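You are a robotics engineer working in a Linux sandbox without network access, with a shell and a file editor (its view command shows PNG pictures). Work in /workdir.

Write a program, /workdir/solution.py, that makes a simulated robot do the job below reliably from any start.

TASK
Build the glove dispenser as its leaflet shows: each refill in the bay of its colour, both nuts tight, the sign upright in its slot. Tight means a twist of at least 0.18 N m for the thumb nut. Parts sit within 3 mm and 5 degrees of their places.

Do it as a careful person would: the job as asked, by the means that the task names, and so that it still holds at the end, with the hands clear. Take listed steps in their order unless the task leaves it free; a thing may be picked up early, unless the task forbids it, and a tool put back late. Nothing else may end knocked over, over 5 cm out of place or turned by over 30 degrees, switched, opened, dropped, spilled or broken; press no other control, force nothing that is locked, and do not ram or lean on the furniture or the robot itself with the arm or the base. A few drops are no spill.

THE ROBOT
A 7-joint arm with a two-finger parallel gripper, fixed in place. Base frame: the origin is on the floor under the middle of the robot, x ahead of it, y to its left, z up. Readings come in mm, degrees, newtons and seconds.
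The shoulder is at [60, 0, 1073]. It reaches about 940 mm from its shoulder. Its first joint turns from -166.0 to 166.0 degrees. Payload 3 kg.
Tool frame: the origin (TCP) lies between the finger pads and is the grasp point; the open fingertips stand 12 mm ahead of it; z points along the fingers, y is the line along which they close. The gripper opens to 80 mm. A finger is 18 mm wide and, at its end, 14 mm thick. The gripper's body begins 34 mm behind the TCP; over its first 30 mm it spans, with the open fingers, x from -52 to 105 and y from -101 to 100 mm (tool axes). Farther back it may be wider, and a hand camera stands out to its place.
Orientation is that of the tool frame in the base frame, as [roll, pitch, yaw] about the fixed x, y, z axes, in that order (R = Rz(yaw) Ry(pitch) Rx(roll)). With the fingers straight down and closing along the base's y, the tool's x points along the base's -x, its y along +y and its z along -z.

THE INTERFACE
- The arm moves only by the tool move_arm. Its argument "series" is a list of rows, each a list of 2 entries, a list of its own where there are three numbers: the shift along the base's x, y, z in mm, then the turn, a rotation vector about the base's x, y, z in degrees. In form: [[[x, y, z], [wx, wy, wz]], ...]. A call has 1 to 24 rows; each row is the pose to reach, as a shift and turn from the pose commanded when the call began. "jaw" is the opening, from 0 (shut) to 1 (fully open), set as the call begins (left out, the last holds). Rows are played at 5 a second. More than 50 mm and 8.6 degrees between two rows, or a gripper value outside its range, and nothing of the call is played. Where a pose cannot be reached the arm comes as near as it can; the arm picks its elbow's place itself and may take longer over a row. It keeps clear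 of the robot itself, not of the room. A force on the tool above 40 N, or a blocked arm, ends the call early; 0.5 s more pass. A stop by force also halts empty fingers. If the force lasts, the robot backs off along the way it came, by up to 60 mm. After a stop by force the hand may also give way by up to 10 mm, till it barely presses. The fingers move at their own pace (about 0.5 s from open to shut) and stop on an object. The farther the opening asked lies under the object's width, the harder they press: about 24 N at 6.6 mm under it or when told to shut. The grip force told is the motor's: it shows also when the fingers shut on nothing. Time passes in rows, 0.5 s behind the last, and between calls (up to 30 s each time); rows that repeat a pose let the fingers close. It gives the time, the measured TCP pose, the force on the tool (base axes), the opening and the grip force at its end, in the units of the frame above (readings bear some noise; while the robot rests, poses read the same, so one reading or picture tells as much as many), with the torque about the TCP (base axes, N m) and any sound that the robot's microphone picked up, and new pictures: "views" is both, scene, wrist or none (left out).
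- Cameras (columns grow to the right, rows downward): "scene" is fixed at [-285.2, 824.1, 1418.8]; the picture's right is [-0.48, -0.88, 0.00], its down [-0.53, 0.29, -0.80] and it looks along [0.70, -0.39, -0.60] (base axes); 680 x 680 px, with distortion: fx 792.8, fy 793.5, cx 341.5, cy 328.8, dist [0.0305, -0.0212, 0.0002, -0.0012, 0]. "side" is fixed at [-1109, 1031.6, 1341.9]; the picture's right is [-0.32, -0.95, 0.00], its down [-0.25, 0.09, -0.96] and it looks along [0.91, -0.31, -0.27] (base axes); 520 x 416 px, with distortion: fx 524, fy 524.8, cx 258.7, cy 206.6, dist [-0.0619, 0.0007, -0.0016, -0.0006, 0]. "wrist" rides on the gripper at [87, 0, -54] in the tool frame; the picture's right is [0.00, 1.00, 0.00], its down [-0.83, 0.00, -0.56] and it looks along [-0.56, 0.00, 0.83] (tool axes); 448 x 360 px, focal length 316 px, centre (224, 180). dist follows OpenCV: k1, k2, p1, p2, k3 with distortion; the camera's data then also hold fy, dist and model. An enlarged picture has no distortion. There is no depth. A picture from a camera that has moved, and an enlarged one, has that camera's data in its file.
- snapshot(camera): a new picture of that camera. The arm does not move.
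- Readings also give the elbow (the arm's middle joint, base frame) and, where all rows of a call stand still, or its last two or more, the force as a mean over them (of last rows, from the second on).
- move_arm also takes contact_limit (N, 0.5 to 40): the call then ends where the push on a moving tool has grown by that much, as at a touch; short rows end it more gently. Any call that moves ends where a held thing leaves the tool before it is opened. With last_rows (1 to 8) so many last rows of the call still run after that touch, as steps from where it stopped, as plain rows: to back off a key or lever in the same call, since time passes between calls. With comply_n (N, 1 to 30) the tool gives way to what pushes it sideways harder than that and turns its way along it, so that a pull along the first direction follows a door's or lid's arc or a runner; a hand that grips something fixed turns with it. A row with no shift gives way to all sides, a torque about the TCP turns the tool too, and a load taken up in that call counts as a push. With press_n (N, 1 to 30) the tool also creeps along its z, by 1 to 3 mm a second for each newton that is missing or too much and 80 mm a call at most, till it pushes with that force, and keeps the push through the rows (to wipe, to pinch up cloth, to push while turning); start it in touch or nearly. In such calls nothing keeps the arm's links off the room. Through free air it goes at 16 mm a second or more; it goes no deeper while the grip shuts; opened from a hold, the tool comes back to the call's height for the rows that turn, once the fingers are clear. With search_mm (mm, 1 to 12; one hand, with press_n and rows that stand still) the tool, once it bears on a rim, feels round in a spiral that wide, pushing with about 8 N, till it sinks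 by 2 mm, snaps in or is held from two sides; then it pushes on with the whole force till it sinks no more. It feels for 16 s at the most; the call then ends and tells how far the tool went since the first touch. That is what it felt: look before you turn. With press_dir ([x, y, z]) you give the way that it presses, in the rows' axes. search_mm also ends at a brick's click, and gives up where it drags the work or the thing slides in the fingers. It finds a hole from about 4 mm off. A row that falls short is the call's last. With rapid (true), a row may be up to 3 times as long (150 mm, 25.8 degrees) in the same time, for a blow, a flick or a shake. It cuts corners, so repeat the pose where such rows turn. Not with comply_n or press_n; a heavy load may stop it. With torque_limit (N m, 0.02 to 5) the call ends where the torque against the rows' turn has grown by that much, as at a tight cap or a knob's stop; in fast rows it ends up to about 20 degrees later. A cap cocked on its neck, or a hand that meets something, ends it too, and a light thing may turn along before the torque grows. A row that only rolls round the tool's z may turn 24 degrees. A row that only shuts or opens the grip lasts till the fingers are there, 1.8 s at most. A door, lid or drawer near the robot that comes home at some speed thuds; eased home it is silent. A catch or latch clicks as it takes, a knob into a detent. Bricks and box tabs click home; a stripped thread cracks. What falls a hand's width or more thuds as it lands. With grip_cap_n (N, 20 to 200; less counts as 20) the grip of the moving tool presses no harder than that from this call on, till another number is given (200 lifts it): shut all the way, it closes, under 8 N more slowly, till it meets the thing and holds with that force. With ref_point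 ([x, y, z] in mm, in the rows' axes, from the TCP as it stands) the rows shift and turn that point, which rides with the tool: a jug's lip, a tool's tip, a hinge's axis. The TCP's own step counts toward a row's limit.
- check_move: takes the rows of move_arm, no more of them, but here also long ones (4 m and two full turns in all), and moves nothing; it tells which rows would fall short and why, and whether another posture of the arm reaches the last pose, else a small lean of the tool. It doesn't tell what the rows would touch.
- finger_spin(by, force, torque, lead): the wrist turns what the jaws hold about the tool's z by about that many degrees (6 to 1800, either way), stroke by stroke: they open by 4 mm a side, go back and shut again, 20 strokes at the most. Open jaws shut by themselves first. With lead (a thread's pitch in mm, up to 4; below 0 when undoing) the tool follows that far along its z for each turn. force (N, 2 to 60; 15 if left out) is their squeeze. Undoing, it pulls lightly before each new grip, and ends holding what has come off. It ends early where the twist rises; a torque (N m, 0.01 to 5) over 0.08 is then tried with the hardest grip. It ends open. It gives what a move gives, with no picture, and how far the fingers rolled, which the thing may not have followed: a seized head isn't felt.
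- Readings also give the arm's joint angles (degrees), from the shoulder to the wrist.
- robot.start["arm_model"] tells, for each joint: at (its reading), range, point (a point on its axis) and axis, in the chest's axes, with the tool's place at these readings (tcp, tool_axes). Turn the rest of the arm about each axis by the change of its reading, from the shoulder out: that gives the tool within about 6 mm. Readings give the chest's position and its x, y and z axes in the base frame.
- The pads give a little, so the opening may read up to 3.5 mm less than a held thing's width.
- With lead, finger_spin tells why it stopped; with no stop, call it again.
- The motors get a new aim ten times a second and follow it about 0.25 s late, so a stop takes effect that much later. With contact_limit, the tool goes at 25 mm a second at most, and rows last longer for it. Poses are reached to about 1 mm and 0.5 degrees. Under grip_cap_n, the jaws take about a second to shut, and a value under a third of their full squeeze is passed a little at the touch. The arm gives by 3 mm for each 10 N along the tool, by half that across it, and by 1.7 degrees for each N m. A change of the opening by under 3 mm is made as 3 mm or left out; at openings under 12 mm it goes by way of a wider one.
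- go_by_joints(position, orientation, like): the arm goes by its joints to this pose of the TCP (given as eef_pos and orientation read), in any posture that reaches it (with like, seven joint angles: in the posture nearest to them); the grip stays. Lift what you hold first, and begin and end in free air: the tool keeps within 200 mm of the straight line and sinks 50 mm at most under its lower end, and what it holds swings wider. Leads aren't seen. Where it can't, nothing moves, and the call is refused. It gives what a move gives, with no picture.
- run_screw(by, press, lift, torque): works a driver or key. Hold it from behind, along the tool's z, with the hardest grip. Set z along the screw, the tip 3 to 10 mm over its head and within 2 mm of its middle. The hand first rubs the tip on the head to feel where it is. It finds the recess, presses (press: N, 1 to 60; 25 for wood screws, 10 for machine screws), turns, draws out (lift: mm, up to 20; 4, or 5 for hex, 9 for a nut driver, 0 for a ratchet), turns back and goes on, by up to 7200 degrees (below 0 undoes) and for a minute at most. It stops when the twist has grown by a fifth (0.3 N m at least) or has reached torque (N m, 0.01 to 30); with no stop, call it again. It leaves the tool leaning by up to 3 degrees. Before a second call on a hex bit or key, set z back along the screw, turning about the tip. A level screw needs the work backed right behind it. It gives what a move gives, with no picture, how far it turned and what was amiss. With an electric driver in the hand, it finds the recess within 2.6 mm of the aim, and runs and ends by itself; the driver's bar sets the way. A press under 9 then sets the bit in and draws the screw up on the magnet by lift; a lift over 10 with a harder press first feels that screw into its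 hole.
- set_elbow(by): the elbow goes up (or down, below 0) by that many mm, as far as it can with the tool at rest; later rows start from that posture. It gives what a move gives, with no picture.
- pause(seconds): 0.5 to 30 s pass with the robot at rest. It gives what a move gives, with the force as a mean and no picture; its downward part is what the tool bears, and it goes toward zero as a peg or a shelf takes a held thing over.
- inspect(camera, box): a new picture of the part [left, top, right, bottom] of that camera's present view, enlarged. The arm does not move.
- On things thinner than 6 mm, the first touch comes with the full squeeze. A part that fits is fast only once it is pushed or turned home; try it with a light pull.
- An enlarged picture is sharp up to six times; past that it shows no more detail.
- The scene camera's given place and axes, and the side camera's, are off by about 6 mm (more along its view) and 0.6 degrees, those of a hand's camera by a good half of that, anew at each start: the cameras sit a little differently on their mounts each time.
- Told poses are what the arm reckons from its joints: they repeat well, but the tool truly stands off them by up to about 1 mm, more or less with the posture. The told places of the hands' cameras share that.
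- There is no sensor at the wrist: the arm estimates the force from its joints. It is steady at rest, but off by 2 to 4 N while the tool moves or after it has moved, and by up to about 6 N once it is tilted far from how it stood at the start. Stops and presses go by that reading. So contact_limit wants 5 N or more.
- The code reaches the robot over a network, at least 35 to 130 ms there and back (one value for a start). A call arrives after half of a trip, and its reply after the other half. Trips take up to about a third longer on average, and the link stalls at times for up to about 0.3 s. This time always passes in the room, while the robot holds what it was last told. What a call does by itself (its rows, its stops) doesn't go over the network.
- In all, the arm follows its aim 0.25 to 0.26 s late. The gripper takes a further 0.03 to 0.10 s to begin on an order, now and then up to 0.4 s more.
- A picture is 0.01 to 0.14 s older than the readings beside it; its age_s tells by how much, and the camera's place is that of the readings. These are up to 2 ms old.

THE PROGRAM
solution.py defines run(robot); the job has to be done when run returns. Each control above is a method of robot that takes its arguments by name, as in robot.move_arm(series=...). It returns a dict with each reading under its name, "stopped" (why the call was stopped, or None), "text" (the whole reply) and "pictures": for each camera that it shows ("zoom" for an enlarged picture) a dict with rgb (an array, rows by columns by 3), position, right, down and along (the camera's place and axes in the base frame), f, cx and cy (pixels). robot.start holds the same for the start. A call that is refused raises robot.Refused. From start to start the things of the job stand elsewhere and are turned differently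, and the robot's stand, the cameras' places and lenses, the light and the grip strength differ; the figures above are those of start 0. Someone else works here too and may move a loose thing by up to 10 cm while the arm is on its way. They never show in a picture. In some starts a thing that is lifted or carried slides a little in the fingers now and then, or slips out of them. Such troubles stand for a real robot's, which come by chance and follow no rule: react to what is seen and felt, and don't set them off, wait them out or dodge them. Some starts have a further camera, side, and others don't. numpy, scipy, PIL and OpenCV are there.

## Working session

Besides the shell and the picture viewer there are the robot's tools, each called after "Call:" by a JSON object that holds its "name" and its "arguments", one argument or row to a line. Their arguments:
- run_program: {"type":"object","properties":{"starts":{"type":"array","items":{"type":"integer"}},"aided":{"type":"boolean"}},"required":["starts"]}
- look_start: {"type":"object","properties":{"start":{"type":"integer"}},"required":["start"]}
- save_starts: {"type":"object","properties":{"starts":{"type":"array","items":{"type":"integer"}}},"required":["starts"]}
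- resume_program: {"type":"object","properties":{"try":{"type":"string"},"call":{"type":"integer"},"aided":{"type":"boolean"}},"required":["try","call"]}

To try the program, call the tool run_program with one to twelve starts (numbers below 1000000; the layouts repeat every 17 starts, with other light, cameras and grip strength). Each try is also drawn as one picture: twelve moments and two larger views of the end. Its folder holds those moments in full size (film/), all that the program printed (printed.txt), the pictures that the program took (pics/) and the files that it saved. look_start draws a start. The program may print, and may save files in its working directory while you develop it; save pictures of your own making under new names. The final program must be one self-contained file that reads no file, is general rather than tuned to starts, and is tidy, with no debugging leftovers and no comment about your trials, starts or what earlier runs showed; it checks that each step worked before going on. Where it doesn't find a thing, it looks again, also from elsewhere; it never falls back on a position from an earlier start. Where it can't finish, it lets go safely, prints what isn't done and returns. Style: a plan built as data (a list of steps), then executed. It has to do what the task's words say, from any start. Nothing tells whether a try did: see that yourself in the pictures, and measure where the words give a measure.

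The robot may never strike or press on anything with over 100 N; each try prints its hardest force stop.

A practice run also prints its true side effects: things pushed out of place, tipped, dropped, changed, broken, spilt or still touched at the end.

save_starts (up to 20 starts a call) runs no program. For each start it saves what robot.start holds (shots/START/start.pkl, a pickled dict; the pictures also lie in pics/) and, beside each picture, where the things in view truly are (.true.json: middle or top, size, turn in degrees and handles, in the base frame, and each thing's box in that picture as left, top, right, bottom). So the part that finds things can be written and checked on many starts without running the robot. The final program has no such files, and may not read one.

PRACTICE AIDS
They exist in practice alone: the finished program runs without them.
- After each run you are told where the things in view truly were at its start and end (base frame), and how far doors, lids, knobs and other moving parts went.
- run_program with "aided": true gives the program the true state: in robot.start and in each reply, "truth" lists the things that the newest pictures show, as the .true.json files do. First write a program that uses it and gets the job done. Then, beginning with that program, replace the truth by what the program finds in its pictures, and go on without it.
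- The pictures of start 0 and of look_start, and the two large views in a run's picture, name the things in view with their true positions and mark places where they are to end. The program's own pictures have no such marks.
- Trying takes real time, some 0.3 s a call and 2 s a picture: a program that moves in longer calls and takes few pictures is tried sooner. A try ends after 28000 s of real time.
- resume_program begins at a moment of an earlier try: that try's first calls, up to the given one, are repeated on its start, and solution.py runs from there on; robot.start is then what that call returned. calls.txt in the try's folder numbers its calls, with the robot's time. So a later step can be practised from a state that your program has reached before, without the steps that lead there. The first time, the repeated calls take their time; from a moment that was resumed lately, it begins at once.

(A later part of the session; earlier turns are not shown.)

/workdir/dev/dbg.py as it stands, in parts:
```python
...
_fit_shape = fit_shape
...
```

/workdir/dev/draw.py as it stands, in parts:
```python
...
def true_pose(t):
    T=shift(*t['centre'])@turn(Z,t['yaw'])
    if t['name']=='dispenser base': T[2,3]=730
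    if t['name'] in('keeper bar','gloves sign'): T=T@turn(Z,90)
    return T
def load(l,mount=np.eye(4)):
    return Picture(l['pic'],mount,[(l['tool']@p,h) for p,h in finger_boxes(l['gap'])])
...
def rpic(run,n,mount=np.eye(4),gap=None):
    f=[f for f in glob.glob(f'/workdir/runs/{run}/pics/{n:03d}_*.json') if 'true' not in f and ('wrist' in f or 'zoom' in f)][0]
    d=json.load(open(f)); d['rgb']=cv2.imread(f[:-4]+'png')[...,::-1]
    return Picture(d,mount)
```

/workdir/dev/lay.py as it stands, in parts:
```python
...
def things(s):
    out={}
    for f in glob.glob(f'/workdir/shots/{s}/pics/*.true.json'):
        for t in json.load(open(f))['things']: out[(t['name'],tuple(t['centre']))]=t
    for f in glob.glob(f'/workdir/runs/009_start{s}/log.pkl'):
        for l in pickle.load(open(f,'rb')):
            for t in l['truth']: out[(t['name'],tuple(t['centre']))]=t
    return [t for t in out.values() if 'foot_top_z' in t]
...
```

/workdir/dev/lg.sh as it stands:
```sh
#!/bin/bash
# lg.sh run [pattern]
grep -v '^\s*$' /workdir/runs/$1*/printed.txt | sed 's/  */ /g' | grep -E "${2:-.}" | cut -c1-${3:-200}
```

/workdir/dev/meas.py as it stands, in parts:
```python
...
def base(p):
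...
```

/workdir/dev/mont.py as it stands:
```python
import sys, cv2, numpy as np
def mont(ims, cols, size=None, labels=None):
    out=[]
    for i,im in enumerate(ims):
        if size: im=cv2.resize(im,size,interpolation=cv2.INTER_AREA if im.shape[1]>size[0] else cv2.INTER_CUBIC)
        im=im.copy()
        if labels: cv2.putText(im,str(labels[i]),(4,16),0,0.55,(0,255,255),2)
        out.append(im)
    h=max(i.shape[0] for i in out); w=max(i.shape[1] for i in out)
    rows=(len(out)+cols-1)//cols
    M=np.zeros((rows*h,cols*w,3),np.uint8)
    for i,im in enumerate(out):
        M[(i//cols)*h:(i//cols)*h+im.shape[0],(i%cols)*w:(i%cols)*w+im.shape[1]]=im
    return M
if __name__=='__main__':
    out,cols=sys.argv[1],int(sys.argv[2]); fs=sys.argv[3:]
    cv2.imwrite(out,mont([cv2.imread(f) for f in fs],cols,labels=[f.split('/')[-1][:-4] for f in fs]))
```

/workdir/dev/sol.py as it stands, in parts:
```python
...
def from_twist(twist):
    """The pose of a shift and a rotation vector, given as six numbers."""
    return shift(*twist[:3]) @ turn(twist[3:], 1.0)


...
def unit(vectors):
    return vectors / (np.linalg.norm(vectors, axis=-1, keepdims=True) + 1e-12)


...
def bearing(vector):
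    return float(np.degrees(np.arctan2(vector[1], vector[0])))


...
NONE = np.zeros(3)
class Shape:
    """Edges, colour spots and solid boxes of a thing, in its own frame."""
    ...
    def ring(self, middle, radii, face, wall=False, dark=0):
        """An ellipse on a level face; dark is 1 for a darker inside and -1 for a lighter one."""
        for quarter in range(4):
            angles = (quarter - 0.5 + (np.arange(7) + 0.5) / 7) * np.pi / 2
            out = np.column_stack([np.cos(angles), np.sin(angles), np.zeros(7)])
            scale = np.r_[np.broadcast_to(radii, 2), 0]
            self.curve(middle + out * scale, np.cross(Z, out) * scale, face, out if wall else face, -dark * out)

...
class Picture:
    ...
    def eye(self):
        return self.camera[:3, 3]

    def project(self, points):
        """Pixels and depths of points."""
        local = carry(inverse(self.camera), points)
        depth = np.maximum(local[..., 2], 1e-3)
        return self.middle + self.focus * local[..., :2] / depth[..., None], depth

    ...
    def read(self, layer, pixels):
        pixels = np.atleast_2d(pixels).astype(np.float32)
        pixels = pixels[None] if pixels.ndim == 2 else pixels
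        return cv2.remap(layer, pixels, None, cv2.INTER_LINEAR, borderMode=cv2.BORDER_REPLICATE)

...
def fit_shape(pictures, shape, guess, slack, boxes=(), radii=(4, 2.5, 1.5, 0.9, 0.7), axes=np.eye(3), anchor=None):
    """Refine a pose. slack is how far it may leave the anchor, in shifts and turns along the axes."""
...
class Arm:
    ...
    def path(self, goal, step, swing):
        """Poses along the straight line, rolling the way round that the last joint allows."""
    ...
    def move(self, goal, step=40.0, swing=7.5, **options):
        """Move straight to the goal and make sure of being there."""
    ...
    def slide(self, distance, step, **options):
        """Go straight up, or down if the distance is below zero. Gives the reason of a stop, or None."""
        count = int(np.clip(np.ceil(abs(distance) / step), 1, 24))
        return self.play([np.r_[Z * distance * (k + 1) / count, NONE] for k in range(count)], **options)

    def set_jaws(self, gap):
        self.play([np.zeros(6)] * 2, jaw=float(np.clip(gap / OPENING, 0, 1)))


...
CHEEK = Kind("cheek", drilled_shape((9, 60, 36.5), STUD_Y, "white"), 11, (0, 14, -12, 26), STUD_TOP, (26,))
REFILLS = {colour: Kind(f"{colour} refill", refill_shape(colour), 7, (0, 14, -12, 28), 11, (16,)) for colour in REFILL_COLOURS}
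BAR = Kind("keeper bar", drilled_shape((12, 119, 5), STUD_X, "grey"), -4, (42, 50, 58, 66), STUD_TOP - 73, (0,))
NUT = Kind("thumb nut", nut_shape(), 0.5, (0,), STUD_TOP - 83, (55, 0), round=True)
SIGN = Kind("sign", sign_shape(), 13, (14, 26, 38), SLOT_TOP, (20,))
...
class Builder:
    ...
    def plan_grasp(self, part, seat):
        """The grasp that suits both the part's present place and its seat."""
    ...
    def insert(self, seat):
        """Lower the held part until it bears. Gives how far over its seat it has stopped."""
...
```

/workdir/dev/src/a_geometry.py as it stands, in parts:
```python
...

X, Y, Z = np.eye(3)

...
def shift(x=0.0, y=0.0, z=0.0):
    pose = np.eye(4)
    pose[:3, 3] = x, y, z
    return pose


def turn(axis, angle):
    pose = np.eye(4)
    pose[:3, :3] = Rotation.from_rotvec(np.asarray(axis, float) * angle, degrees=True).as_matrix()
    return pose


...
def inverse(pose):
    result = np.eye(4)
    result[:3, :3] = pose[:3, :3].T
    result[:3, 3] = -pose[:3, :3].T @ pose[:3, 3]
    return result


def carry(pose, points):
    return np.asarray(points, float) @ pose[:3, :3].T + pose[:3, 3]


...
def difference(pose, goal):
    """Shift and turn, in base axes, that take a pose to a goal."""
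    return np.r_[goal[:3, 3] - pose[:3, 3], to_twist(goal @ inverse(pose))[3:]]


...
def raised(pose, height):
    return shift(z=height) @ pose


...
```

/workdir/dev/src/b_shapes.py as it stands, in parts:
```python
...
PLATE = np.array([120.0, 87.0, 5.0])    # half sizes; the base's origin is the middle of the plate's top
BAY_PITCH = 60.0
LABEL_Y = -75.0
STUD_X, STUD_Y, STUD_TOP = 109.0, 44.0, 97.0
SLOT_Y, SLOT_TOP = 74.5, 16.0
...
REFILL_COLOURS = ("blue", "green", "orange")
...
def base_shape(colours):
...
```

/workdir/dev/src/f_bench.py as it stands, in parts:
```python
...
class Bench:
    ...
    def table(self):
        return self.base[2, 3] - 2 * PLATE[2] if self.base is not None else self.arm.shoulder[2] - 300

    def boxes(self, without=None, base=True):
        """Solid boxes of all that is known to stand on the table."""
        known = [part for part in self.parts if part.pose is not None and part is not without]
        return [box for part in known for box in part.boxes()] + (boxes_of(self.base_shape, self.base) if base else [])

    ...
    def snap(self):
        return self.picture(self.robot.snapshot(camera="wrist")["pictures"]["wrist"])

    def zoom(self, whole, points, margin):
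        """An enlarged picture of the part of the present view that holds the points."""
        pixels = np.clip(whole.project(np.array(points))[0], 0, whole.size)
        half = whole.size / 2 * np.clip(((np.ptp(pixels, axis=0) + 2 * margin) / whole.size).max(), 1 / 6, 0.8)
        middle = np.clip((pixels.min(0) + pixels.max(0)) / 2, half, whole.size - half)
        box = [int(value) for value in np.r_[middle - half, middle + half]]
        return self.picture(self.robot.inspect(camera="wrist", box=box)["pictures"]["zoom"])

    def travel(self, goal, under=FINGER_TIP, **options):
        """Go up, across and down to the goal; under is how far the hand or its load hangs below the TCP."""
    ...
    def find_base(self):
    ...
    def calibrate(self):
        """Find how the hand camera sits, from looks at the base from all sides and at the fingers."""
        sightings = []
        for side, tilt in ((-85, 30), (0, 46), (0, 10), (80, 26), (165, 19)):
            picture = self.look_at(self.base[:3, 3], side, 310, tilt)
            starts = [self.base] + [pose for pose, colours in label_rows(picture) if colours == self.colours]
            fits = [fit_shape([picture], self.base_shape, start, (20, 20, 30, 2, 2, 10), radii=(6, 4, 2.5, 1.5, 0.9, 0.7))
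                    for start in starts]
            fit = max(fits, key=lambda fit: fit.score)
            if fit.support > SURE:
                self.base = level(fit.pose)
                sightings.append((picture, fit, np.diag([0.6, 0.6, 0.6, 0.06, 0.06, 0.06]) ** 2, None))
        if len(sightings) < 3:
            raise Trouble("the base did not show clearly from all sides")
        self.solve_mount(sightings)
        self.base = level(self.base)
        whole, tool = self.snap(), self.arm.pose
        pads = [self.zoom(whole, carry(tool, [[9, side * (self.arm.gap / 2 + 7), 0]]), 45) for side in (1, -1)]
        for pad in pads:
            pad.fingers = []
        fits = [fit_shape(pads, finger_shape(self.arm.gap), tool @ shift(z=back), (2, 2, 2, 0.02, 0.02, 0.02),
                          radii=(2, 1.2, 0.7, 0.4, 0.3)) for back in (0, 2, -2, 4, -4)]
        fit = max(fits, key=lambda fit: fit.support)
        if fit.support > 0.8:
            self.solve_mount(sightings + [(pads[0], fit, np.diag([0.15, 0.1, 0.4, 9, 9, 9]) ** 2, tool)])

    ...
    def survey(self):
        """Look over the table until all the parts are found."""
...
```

View /workdir/v/a.png

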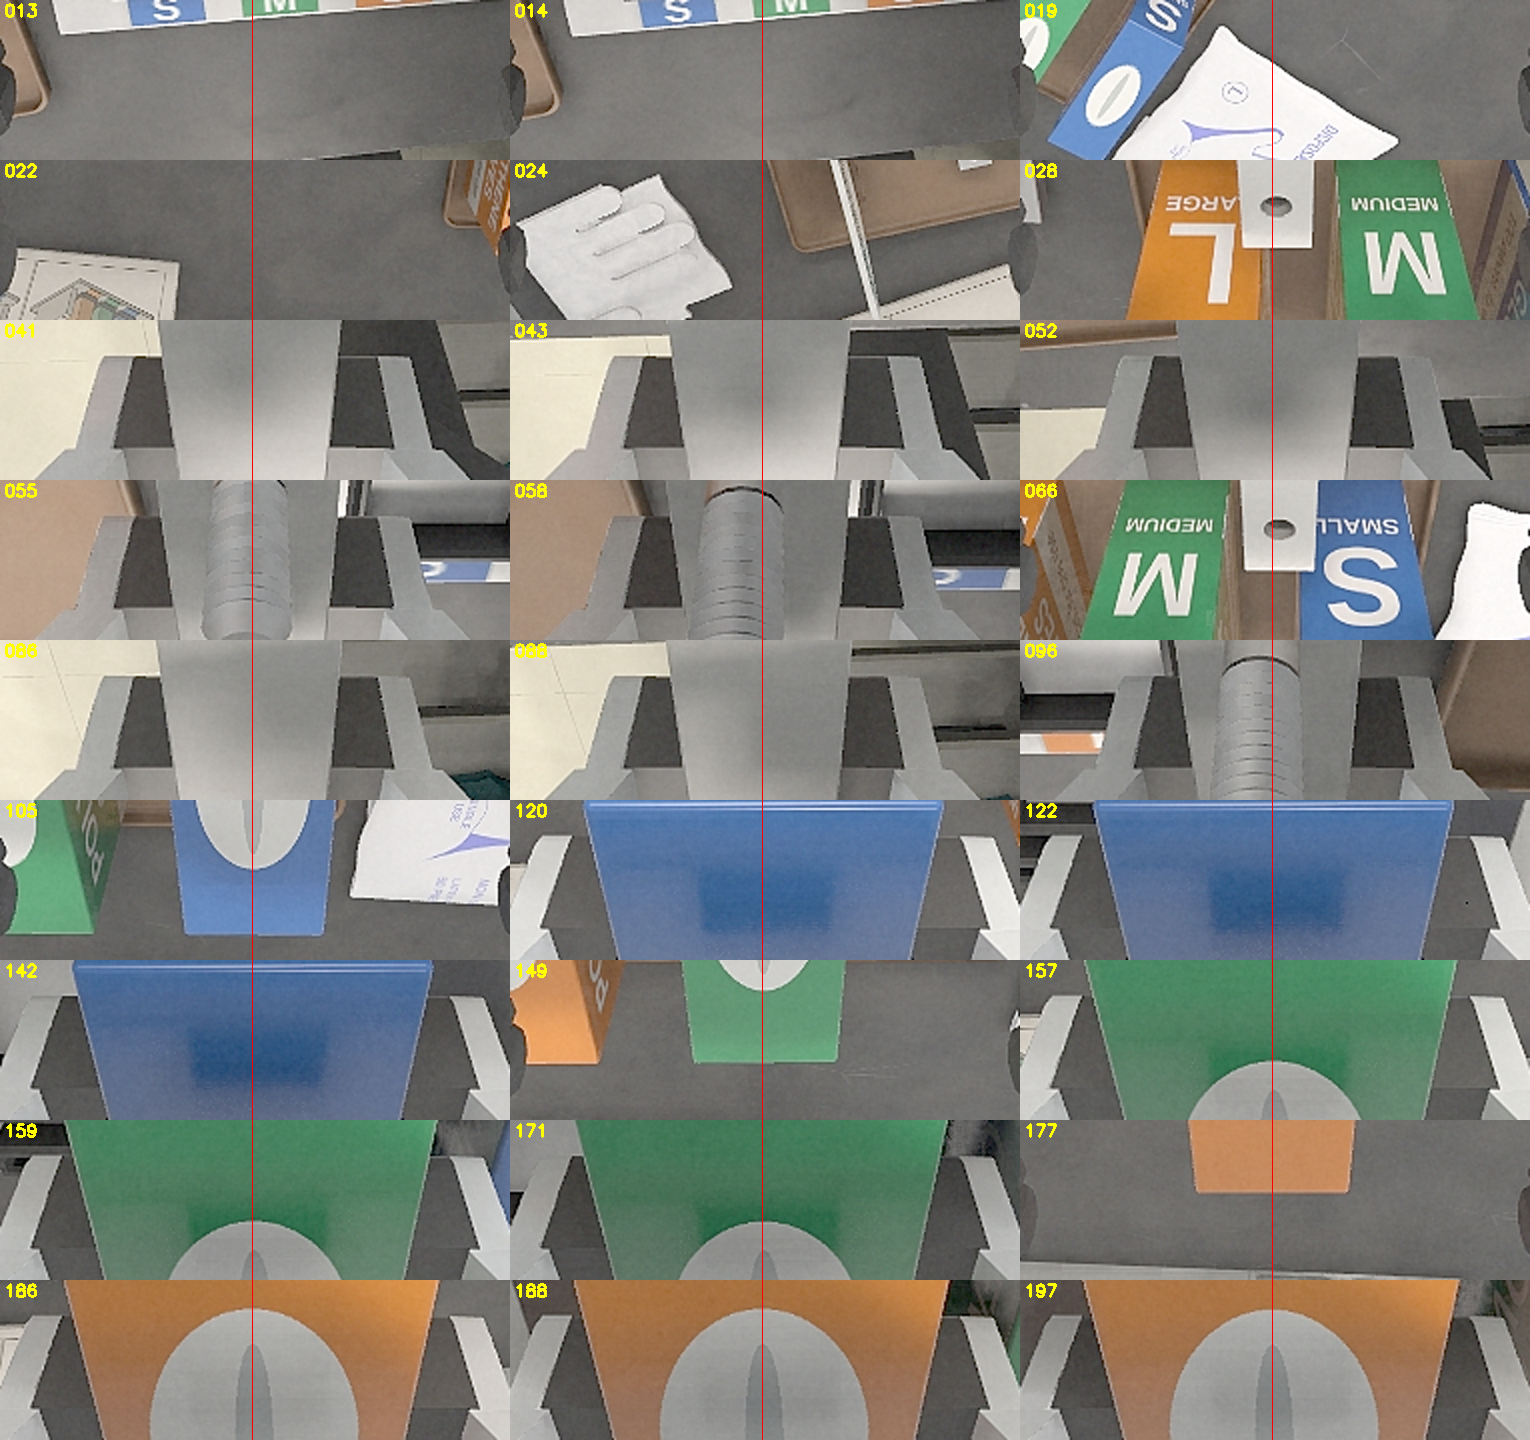

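```bash
cd /workdir && python - <<'EOF'
def sub(f,a,b,n=1):
    s=open(f).read(); assert a in s,(f,a); open(f,'w').write(s.replace(a,b,n))
sub('dev/src/f_bench.py',"np.diag([0.15, 0.1, 0.4, 9, 9, 9])","np.diag([1.5, 1.5, 0.4, 9, 9, 9])")
sub('dev/src/f_bench.py',"self.base[2, 3] - 2 * PLATE[2] if","self.base[2, 3] - PLATE_HEIGHT if")
sub('dev/src/a_geometry.py',"X, Y, Z = np.eye(3)","X, Y, Z = np.eye(3)")
s=open('dev/src/b_shapes.py').read()
s=s.replace("BAY_PITCH = 60.0","PLATE_HEIGHT = 12.0\nBAY_PITCH = 60.0"); open('dev/src/b_shapes.py','w').write(s)
EOF
cat > dev/off.py <<'EOF'
import sys; sys.path.insert(0,'/workdir/dev')
from draw import *
import lay
class Fake:
    def __init__(s,n): s.start=pickle.load(open(f'/workdir/shots/{n}/start.pkl','rb'))
NAMES={'side cheek':CHEEK,'keeper bar':BAR,'thumb nut':NUT,'gloves sign':SIGN,**{f'{c} glove refill':REFILLS[c] for c in REFILL_COLOURS}}
def builder(n):
    b=Builder(Fake(n)); be=b.bench; T=lay.things(n)
    t=[t for t in T if t['name']=='dispenser base'][0]
    be.base=true_pose(t); be.base[2,3]=732; be.colours=REFILL_COLOURS; be.base_shape=base_shape(be.colours)
    for t in T:
        if t['name'] in NAMES:
            c=[p for p in be.parts if p.kind is NAMES[t['name']] and p.pose is None]
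            if c: c[0].pose=true_pose(t)
    return b
SEATS=[(CHEEK, shift(x, 0, 36.5)) for x in (-STUD_X, STUD_X)]+[(REFILLS[c], shift(60*(i-1),0,36)) for i,c in enumerate(REFILL_COLOURS)]+[(BAR, shift(0, STUD_Y, 78) @ turn(Z, 90))] + [(NUT, shift(x, STUD_Y, 90.5)) for x in (-STUD_X, STUD_X)]+[(SIGN, shift(0, SLOT_Y, 67.5) @ turn(Z, 90))]
if __name__=='__main__':
  for n in range(17):
    b=builder(n); be=b.bench; out=[]
    for kind,seat in SEATS:
        L=[p for p in be.parts if p.kind is kind and p.seat is None]
        def cost(p):
            try: return b.plan_grasp(p,seat).cost if p.pose is not None else 999
            except Trouble: return 99
        p=min(L,key=cost); c=cost(p)
        if c<99:
            g=b.plan_grasp(p,seat); h=inverse(g.grip)
            out.append(f"{kind.name[:3]} {c:.1f}/{h[1,3]:.0f}/{np.degrees(np.arcsin(-g.tool[2,0])):.0f}")
        else: out.append(f"{kind.name[:3]} XX{c}")
        p.seat=seat; p.pose=be.base@seat
    print(n,' | '.join(out))
EOF
cat > dev/ex1.py <<'EOF'
def _ex(robot):
    b = Builder(robot); bench, arm = b.bench, b.arm
    bench.find_base(); bench.calibrate(); bench.survey()
    for kind in (CHEEK, REFILLS["green"], NUT):
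        part = [p for p in bench.parts if p.kind is kind][0]
        g = b.plan_grasp(part, shift(109, 0, 200)); P0 = None
        def look(tag):
            nonlocal P0
            w = bench.snap()
            pics = [w] + ([bench.zoom(w, [part.pose[:3, 3]], 60)] if kind.round else [])
            f = _fit_shape(pics, kind.shape, part.pose, (5, 5, 5, 1, 1, 0.01 if kind.round else 3), bench.boxes(without=part))
            part.pose = f.pose
            if P0 is None: P0 = f.pose
            R = g.tool[:3, :3]; d = difference(P0, f.pose)
            print("LOOK", kind.name, tag, f"{f.support:.2f}", R.T @ d[:3], R.T @ d[3:], "in tool", carry(inverse(arm.pose), f.pose[:3, 3]), f.pose[:3, 3])
        bench.travel(raised(g.tool, 120), jaw=1.0); look(120)
        for h in (90, 60, 40, 25):
            arm.move(raised(g.tool, h), step=20); look(h)
        arm.move(raised(g.tool, 25), jaw=g.gap / 80); arm.slide(g.tool[2, 3] - arm.pose[2, 3], 5); look(0)
        arm.set_jaws(0); look("shut")
        arm.slide(3, 3); look("up3")
        arm.slide(-3, 3); arm.set_jaws(g.gap); look("open"); arm.slide(60, 10); look(60)
_run = _ex
EOF
python dev/build.py dev/dbg.py dev/ex1.py; python dev/off.py
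```

```text
0 che 0.2/0/-0 | che 0.6/0/-0 | blu 3.3/28/-0 | gre 1.8/14/-0 | ora 1.0/-0/-0 | kee XX99 | thu 0.4/0/-0 | thu 1.5/0/-0 | sig 0.2/14/-0
1 che 0.7/0/7 | che 0.7/0/7 | blu XX99 | gre 2.0/14/-0 | ora 1.0/-0/-0 | kee 1.0/50/-0 | thu 0.4/0/-0 | thu 1.8/0/-0 | sig 0.2/14/-0
2 che 0.2/0/-0 | che 0.7/0/7 | blu 4.0/28/-0 | gre 1.9/14/-0 | ora 1.0/-0/-0 | kee 2.9/66/-0 | thu 0.4/0/-0 | thu 1.6/0/-0 | sig 0.2/14/-0
3 che 0.2/0/-0 | che 0.3/0/-0 | blu 1.6/-0/-0 | gre 1.3/-0/-0 | ora 1.0/-0/-0 | kee 1.0/50/-0 | thu 0.4/0/-0 | thu 1.5/0/-0 | sig 0.2/14/-0
4 che 0.2/0/-0 | che 0.2/0/-0 | blu 1.5/-0/-0 | gre 1.2/-0/-0 | ora 1.0/-0/-0 | kee 1.0/50/-0 | thu 0.4/0/-0 | thu 1.7/0/-0 | sig 0.2/14/-0
5 che 0.6/0/-0 | che 0.2/0/-0 | blu 1.7/-0/-0 | gre 1.4/-0/-0 | ora 1.0/-0/-0 | kee 1.0/50/-0 | thu 0.9/0/-0 | thu 1.7/0/-0 | sig 0.2/14/-0
6 che 0.2/0/-0 | che 0.5/0/-0 | blu 2.3/14/-0 | gre 1.3/-0/-0 | ora 2.2/28/-0 | kee 1.0/50/-0 | thu 0.4/0/-0 | thu 1.6/0/-0 | sig 0.2/14/-0
7 che 0.7/0/7 | che 1.0/0/7 | blu 3.1/28/-0 | gre 1.6/-0/-0 | ora 1.0/-0/-0 | kee 1.0/50/-0 | thu 0.4/0/-0 | thu 2.2/0/-0 | sig 0.2/14/-0
8 che 0.7/0/7 | che 0.7/0/7 | blu XX99 | gre 2.9/14/7 | ora 1.7/14/-0 | kee 1.0/50/-0 | thu 0.4/0/-0 | thu 1.7/0/-0 | sig 0.2/14/-0
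9 che 0.2/0/-0 | che 0.2/0/-0 | blu 1.6/-0/-0 | gre 1.4/-0/-0 | ora 1.4/14/-0 | kee 1.0/50/-0 | thu 0.4/0/-0 | thu 1.7/0/-0 | sig 0.2/14/-0
10 che 0.2/0/-0 | che 0.2/0/-0 | blu 1.6/-0/-0 | gre 1.3/-0/-0 | ora 1.0/-0/-0 | kee 1.0/50/-0 | thu 0.4/0/-0 | thu 1.7/0/-0 | sig 0.2/14/-0
11 che 0.2/0/-0 | che 0.2/0/-0 | blu 2.3/14/-0 | gre 1.4/-0/-0 | ora 1.0/-0/-0 | kee 13.9/42/-0 | thu 0.4/0/-0 | thu 1.6/0/-0 | sig 0.2/14/-0
12 che 0.2/0/-0 | che 0.2/0/-0 | blu 7.5/28/-0 | gre 1.5/-0/-0 | ora 1.0/-0/-0 | kee 1.0/50/-0 | thu 0.4/0/-0 | thu 1.8/0/-0 | sig 0.2/14/-0
13 che 0.2/0/-0 | che 0.6/0/-0 | blu 5.2/28/-0 | gre 2.4/0/-8 | ora 1.3/-0/-0 | kee 1.2/50/-0 | thu 0.4/0/-0 | thu 1.9/0/-0 | sig 0.2/14/-0
14 che 0.2/0/-0 | che 0.7/0/7 | blu 3.1/28/-0 | gre 1.4/-0/-0 | ora 2.3/28/-0 | kee 1.0/50/-0 | thu 0.4/0/-0 | thu 1.7/0/-0 | sig 0.2/14/-0
15 che 0.7/0/7 | che 0.7/0/7 | blu 1.6/-0/-0 | gre 1.4/-0/-0 | ora 1.0/-0/-0 | kee 1.0/50/-0 | thu 0.4/0/-0 | thu 1.7/0/-0 | sig 0.2/14/-0
16 che 0.3/0/-0 | che 0.7/0/7 | blu 2.8/14/-0 | gre 1.6/-0/-0 | ora 1.0/-0/-0 | kee 1.7/50/-0 | thu 0.4/0/-0 | thu 1.9/0/-0 | sig 1.3/14/14
```

Call:
{"name": "run_program", "arguments": {
  "starts": [0],
  "aided": true
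}}

```text
start 0: the program ran to its end; ended at 83 s after 99 calls; force stops 0; side effects: none; picture: runs/015_start0/film.png
truly, at the start (base frame, mm): dispenser base middle [435.0, 480.0, 774.0], turned -47.0 degrees; side cheek middle [195.0, 643.0, 760.0], turned -41.0 degrees; side cheek middle [255.0, 591.0, 760.0], turned -41.0 degrees; blue glove refill middle [277.0, 778.0, 760.0], turned -41.0 degrees; green glove refill middle [327.0, 735.0, 760.0], turned -41.0 degrees; orange glove refill middle [377.0, 692.0, 760.0], turned -41.0 degrees; keeper bar middle [622.0, 351.0, 729.0], turned 37.0 degrees; gloves sign middle [730.0, 315.0, 791.0], turned 37.0 degrees; thumb nut middle [626.0, 245.0, 731.0], turned -53.0 degrees; thumb nut middle [578.0, 209.0, 731.0], turned -53.0 degrees
truly, at the end (base frame, mm): dispenser base middle [435.0, 480.0, 774.0], turned -47.0 degrees; side cheek middle [195.0, 643.0, 760.0], turned -41.0 degrees; side cheek middle [255.0, 591.0, 760.0], turned -41.0 degrees; blue glove refill middle [277.0, 778.0, 760.0], turned -41.0 degrees; green glove refill middle [327.0, 735.0, 760.0], turned -41.0 degrees; orange glove refill middle [377.0, 692.0, 760.0], turned -41.0 degrees; keeper bar middle [622.0, 351.0, 729.0], turned 37.0 degrees; gloves sign middle [730.0, 315.0, 791.0], turned 37.0 degrees; thumb nut middle [627.0, 246.0, 731.0], turned -54.0 degrees; thumb nut middle [578.0, 209.0, 731.0], turned -53.0 degrees; dispenser fittings tray middle [651.0, 313.0, 729.0], turned -53.0 degrees; loose stack of plastic gloves middle [906.0, 203.0, 723.0], its own corners [[819.0, 210.0, 722.0], [911.0, 114.0, 723.0], [1003.0, 220.0, 723.0], [896.0, 298.0, 722.0]], 100% lying open; pen middle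 [992.0, 264.0, 725.0], turned -39.0 degrees; glove dispenser leaflet middle [862.0, 561.0, 853.0], turned -45.0 degrees; pen middle [1010.0, 288.0, 725.0], turned -49.0 degrees; marker pen middle [1042.0, 306.0, 729.0], turned -42.0 degrees
truly, parts that move: upper organiser drawer slides from 0 (shut) to 145 (open) mm: 0 at the start, 0 to 0 on the way, 0 at the end; lower organiser drawer slides from 0 (shut) to 145 (open) mm: 0 at the start, 0 to 0 on the way, 0 at the end
                                                                                                                                                                                                                                                                                                                                                                                                                                                                                                                                                                                                                                                                                                                                                                                                                                                                                                                                                                                                                                                                                                                                                                                                                                                                                                                                                                                                                                                                                                                                                                                                                                                                                                                                                                                                                                                                                                                                                                                         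                                                                                                                                                                                                                                                                                                                                                                                                                                                                                                                                                                                                         .
```

```bash
cd /workdir && dev/lg.sh 015 "LOOK|MOUNT|Error|line"
```

```text
 MOUNT [ 1.5 2.03 1.52 0.26 0.11 -0.1 ] BASE [433.72 482.71 730.65] -47.17236292805533
LOOK cheek 120 1.00 [0. 0. 0.] [0. 0. 0.] in tool [ -0.6 1.25 143.88] [253.44 593.83 759.82]
LOOK cheek 90 1.00 [0.19 0. 0.3 ] [ 0.16 0.01 -0.07] in tool [ 1.16 -0.06 115.18] [253.32 593.69 759.52]
LOOK cheek 60 0.99 [ 0.23 0.04 -0.1 ] [ 0.37 -0.08 -0.09] in tool [-0.53 0.68 84.38] [253.26 593.68 759.92]
LOOK cheek 40 1.00 [ 0.62 0.01 -0.18] [ 0.4 -0. -0.07] in tool [ 1.17 0.67 64.41] [253.03 593.37 759.99]
LOOK cheek 25 1.00 [ 0.1 0.22 -0.18] [ 0.38 -0.04 -0.02] in tool [ 0.17 0.74 49.01] [253.21 593.9 760. ]
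LOOK cheek 0 1.00 [ 0.94 -0.08 0.17] [ 0.3 0.07 -0.1 ] in tool [ 0.79 0.18 24.76] [252.88 593.07 759.64]
LOOK cheek shut 1.00 [ 0.94 0.6 -0.02] [ 1.25 0.06 -0.06] in tool [ 0.73 0.79 24.67] [252.37 593.51 759.83]
LOOK cheek up3 1.00 [ 0.97 0.85 -2.75] [ 1.3 0.13 -0.04] in tool [ 0.53 1.23 24.83] [252.17 593.65 762.57]
LOOK cheek open 1.00 [0.88 0.23 0.35] [ 0.34 0.14 -0.07] in tool [ 0.58 0.62 25.23] [252.69 593.31 759.47]
LOOK cheek 60 1.00 [-0.08 -0.05 -0.22] [0.36 0.02 0.01] in tool [-0.08 0.63 84.36] [253.53 593.86 760.04]
LOOK green refill 120 1.00 [0. 0. 0.] [0. 0. 0.] in tool [-14.45 -0.57 149.84] [325.34 739.11 759.11]
LOOK green refill 90 1.00 [ 0.72 -0.42 0.19] [0. 0.23 0.02] in tool [-13.06 0.65 118.31] [325.19 738.3 758.92]
LOOK green refill 60 1.00 [ 0.22 -0.9 0.01] [0. 0.25 0.02] in tool [-14.17 -0.74 88.09] [325.87 738.36 759.09]
LOOK green refill 40 1.00 [ 0.5 -0.1 -1.22] [0.05 0.01 0.02] in tool [-13.88 1.34 67.02] [325.09 738.67 760.33]
LOOK green refill 25 1.00 [ 0.92 -0.85 0.12] [ 0.08 -0.02 0.01] in tool [-12.68 -0.59 54.43] [325.38 737.87 758.99]
LOOK green refill 0 1.00 [ 0.81 -1.33 0.69] [ 0.16 -0.07 0.09] in tool [-13.62 0.29 30.11] [325.82 737.63 758.41]
LOOK green refill shut 1.00 [ 1.07 -0.17 0.19] [0.78 0.32 0.13] in tool [-13.58 0.64 29.31] [324.77 738.19 758.92]
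LOOK green refill up3 1.00 [ 1.06 -0.35 -2.6 ] [0.84 0.39 0.12] in tool [-13.82 0.65 29.12] [324.91 738.07 761.7 ]
LOOK green refill open 1.00 [ 0.75 -0.48 0.43] [0.09 0.3 0.08] in tool [-13.73 0.79 29.65] [325.21 738.23 758.68]
LOOK green refill 60 1.00 [ 0.93 -0.67 0.63] [0.07 0.05 0.06] in tool [-13.93 0.33 89.25] [325.24 737.97 758.47]
LOOK thumb nut 120 0.86 [0. 0. 0.] [0. 0. 0.] in tool [ 4.89 0.27 124.78] [624.48 248.5 733.7 ]
LOOK thumb nut 90 0.73 [0.73 0.28 0.36] [-0.05 -0.18 0. ] in tool [ 4.63 1.19 93.74] [623.81 248.9 733.34]
LOOK thumb nut 60 0.84 [ 0.25 -0.25 1.22] [ 0.65 -1.15 -0. ] in tool [ 4.23 -1.29 65.63] [624.19 248.29 732.48]
LOOK thumb nut 40 0.78 [-1.47 -0.44 2.97] [ 1.37 -1.57 -0.01] in tool [ 2.55 0.45 45.66] [625.85 247.82 730.73]
LOOK thumb nut 25 0.87 [-0.63 -0.13 2.46] [ 1.42 -1.38 -0.01] in tool [ 3.04 -0.37 31.66] [625.07 248.27 731.24]
LOOK thumb nut 0 0.91 [-1.99 -0.12 3.61] [ 0.48 -1.36 0. ] in tool [2.48 0.02 6.73] [626.41 248.04 730.09]
LOOK thumb nut shut 0.94 [-1.34 1.38 3.25] [ 0.92 -1.06 -0. ] in tool [3.22 1.49 6.67] [626.04 249.62 730.45]
LOOK thumb nut up3 0.86 [ 0.33 1.4 -0.97] [ 0.09 -0.25 -0. ] in tool [5.01 1.59 5.47] [624.4 249.93 734.67]
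LOOK thumb nut open 0.91 [-2.03 1.4 3.58] [ 0.02 -0.64 -0. ] in tool [2.31 1.46 6.8 ] [626.72 249.53 730.12]
LOOK thumb nut 60 0.79 [-1.18 1.24 2.41] [ 1.39 -1.88 -0.01] in tool [ 2.72 1.53 65.52] [625.85 249.52 731.29]
```

```bash
cd /workdir && ls runs/015_start0/pics/*zoom.png | tr '\n' ' '; python - <<'EOF'
import sys; sys.path.insert(0,'dev')
from draw import *
fs=sorted(glob.glob('runs/015_start0/pics/*_zoom.png'))[2:]
ims=[cv2.imread(f) for f in fs]; print(ims[0].shape)
ims=[(255*(im/255.)**.6).astype(np.uint8) for im in ims]
cv2.imwrite('v/a.png',mont([ims[i] for i in (0,2,4,5,6,7)],3,labels=[fs[i][-12:-9] for i in (0,2,4,5,6,7)]))
EOF
```

```text
runs/015_start0/pics/015_zoom.png runs/015_start0/pics/016_zoom.png runs/015_start0/pics/080_zoom.png runs/015_start0/pics/084_zoom.png runs/015_start0/pics/087_zoom.png runs/015_start0/pics/090_zoom.png runs/015_start0/pics/093_zoom.png runs/015_start0/pics/098_zoom.png runs/015_start0/pics/101_zoom.png runs/015_start0/pics/104_zoom.png runs/015_start0/pics/108_zoom.png runs/015_start0/pics/112_zoom.png (360, 448, 3)
```

View /workdir/v/a.png

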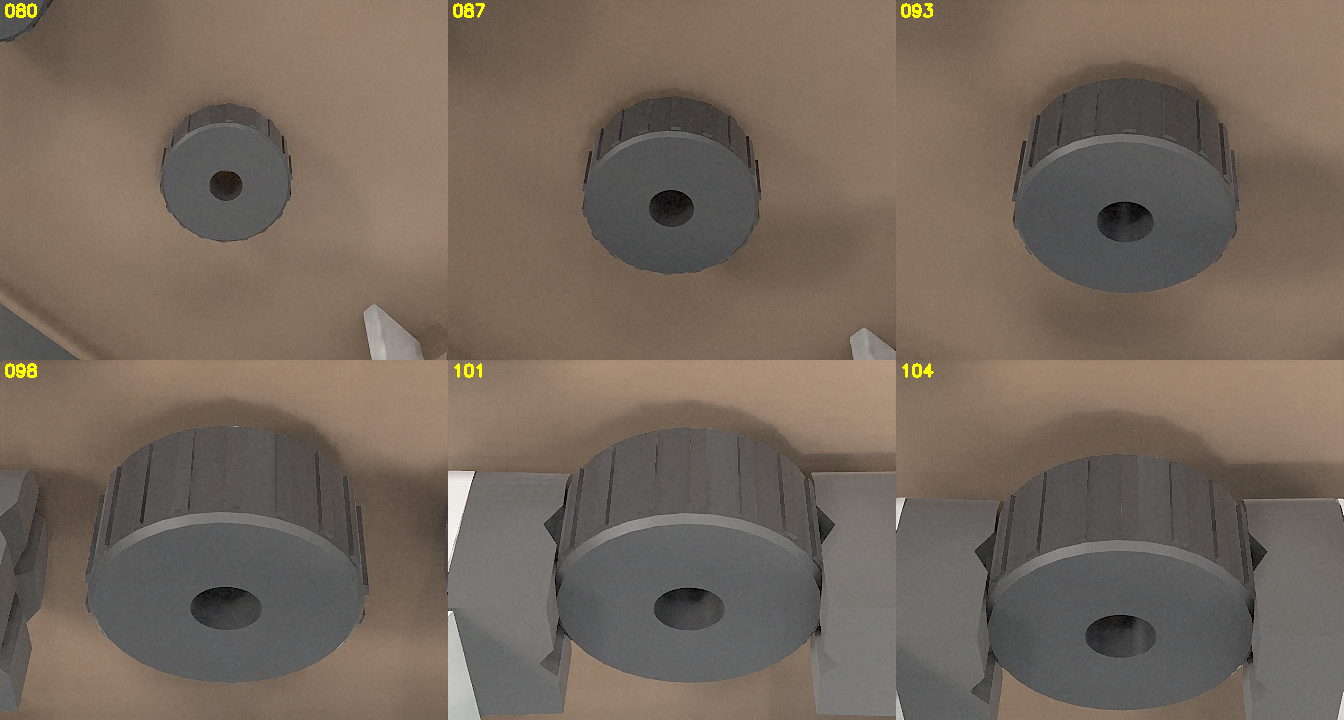

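```bash
cd /workdir && dev/lg.sh 015 "jaw': 0.0" 150; cat > dev/v8.py <<'EOF'
import sys; sys.path.insert(0,'dev')
from draw import *
from scipy.ndimage import map_coordinates
M=from_twist([1.5,2.03,1.52,0.26,0.11,-0.1])
pics=[rpic('015_start0',n,M) for n in (80,84,87,90,93,98)]
hole=Shape(); hole.ring(NONE,3.3,Z,dark=1); hole.ring(NONE,3.3,Z,dark=1)
A=np.zeros((3,3));b=np.zeros(3);D=[]
for p in pics:
    f=fit_shape([p],hole,shift(625.5,248.2,738.3),(3,3,.01,.01,.01,.01),radii=(3,2,1,.5,.3))
    d=unit(f.pose[:3,3]-p.eye); Q=np.eye(3)-np.outer(d,d); A+=Q; b+=Q@p.eye; D.append((p.eye,d)); print(f.pose[:3,3],f.support,np.degrees(np.arccos(-d[2])))
c=np.linalg.solve(A,b); print('hole',c)
for p,(e,d) in zip(pics,D):
    cc=e+d*(c[2]-e[2])/d[2]; tow=bearing(e-cc)
    g=p.image.mean(2); out=[]
    def prof(fn,a0,a1,rs):
        P=np.array([[fn(r,np.radians(tow+a)) for r in rs] for a in np.linspace(a0,a1,25)])
        px=p.project(P)[0]; v=p.read(p.image,px).mean(0); s=np.linalg.norm(np.gradient(v,axis=0),axis=1)
        k=[i for i in range(1,len(s)-1) if s[i]>=s[i-1] and s[i]>s[i+1] and s[i]>.3*s.max()]
        return np.round(rs[k],2).tolist()
    top=lambda r,a: cc+[r*np.cos(a),r*np.sin(a),0]
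    wall=lambda z,a: cc+[13*np.cos(a),13*np.sin(a),z]
    print('hole',[prof(top,a-15,a+15,np.arange(2.5,4.2,.02)) for a in (0,90,180,270)])
    print('   rim',[prof(top,a-15,a+15,np.arange(11,14.5,.02)) for a in (0,45,90,135,180,225,270,315)],'bottom',prof(wall,-15,15,np.arange(-18,-12,.02)))
EOF
python dev/v8.py
```

```text
 #34 t42 move_a 2 [[0.0, 0.0, 0.0], [0.0, 0.0, 0.0]] {'jaw': 0.0} -> [253.4, 593.7, 784.5] F[1.6, 0.0, 0.9] g18.1/24.1 q7 42.0 ez 1256 
 #57 t59 move_a 2 [[0.0, 0.0, 0.0], [0.0, 0.0, 0.0]] {'jaw': 0.0} -> [316.4, 727.4, 788.2] F[0.9, -0.1, 0.0] g40.0/23.8 q7 32.2 ez 1132 
 #87 t78 move_a 2 [[0.0, 0.0, 0.0], [0.0, 0.0, 0.0]] {'jaw': 0.0} -> [629.0, 247.6, 737.1] F[0.8, -0.7, 0.3] g24.8/24.2 q7 43.0 ez 1240 
[625.77 248.19 738.3 ] 1.0 25.205648814846707
[625.19 248.57 738.3 ] 1.0 30.0266972280606
[625.11 248.15 738.3 ] 1.0 35.495137066178906
[625.61 248.04 738.3 ] 1.0 41.942422848503305
[625.4  248.36 738.3 ] 1.0 46.24294086088573
[625.15 248.31 738.3 ] 1.0 56.71230282647769
hole [625.6  248.22 738.03]
hole [[3.06, 3.2, 3.28, 3.34], [3.24, 3.32], [3.18, 3.3, 3.36, 3.44], [3.3]]
   rim [[12.38, 13.28], [12.4, 13.14, 13.18, 13.26], [12.38, 12.92, 12.98, 13.16, 13.2, 13.26], [12.74], [12.66, 12.72], [12.34, 12.78, 13.04], [12.4, 12.88, 13.06, 13.1, 13.18, 13.24, 13.3, 13.38], [12.38, 13.14, 13.2, 13.36, 13.88, 14.08, 14.18, 14.28, 14.34, 14.38, 14.46]] bottom [-17.32, -17.26, -17.16, -17.06, -16.98, -16.92, -16.82, -16.74, -16.68, -16.58, -15.36, -15.26, -15.16, -15.06, -14.96, -14.9, -14.76, -14.7, -14.58, -14.5, -14.38, -14.32, -14.2, -14.12, -14.0, -13.94, -13.82, -13.76, -13.64, -13.58, -13.46, -13.4, -13.34, -13.28, -13.2, -13.12, -13.06, -12.96, -12.88, -12.78, -12.62, -12.56, -12.46, -12.4, -12.3, -12.22, -12.14, -12.08]
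hole [[3.36], [3.3, 3.36], [3.34, 3.44], [3.34]]
   rim [[12.4, 13.32], [12.38, 13.24], [12.36, 12.84, 12.94, 13.02, 13.1, 13.14, 13.2, 13.28], [12.72], [12.6, 12.76], [12.38, 12.76, 12.82, 12.88, 12.98], [12.38, 13.04, 13.12, 13.18, 13.32, 13.38], [13.16, 13.7, 13.8, 14.36, 14.44]] bottom [-14.12, -13.88, -13.84, -13.78, -13.62, -13.56, -13.52, -13.46, -13.42, -13.36, -13.28, -13.0, -12.86, -12.82, -12.7, -12.56, -12.48, -12.42, -12.32]
hole [[3.36], [3.34], [3.34], [3.36]]
   rim [[12.4, 13.36], [12.38, 13.3], [12.92, 12.98, 13.04, 13.12, 13.24, 13.4, 13.46], [12.6, 12.64], [12.42, 12.46], [12.54, 12.62, 12.68, 12.76], [12.38, 12.82, 13.04, 13.2, 13.26, 13.36, 13.44], [13.24]] bottom [-15.3, -15.0, -14.92, -14.82, -14.78, -14.68, -14.6, -14.54, -14.38, -14.22, -14.16, -13.6, -13.52, -13.44, -13.36, -13.26, -13.06, -12.96]
hole [[3.36], [3.34], [3.34, 3.4], [3.36]]
   rim [[12.44, 13.52], [12.44, 13.34, 13.4], [12.78, 13.1, 13.14], [12.52], [12.46], [12.42, 12.46, 12.74, 12.8], [12.4, 12.92, 13.08, 13.18, 13.48], [13.28, 13.32, 13.98, 14.06]] bottom [-14.58, -14.52, -14.42, -14.32, -14.26, -14.2, -14.1, -14.04, -13.82, -13.76, -13.7, -13.58, -13.54, -13.48, -13.32, -13.24, -13.12, -13.08, -13.02, -12.96, -12.88, -12.82, -12.76, -12.66, -12.58, -12.54, -12.46]
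hole [[3.38], [3.36], [3.38], [3.34]]
   rim [[12.48, 13.62], [12.46, 13.5], [12.76, 13.14], [12.4, 12.44], [12.46], [12.52], [13.02, 13.16, 13.5], [13.38, 13.44]] bottom [-14.72, -14.62, -14.48, -14.42, -14.32, -14.16, -14.04, -13.96, -13.82, -13.78, -13.72]
hole [[3.36, 3.4], [3.36], [3.38], [3.36]]
   rim [[12.48, 13.88], [12.48, 13.72], [12.4, 12.9, 13.1], [12.42], [12.52], [12.52], [12.54, 12.88, 13.08], [12.44, 13.52, 13.64]] bottom [-15.0, -14.78, -14.72, -14.66, -14.54, -14.44, -14.24, -14.18, -14.12, -14.04, -13.98, -13.7, -13.58]
```

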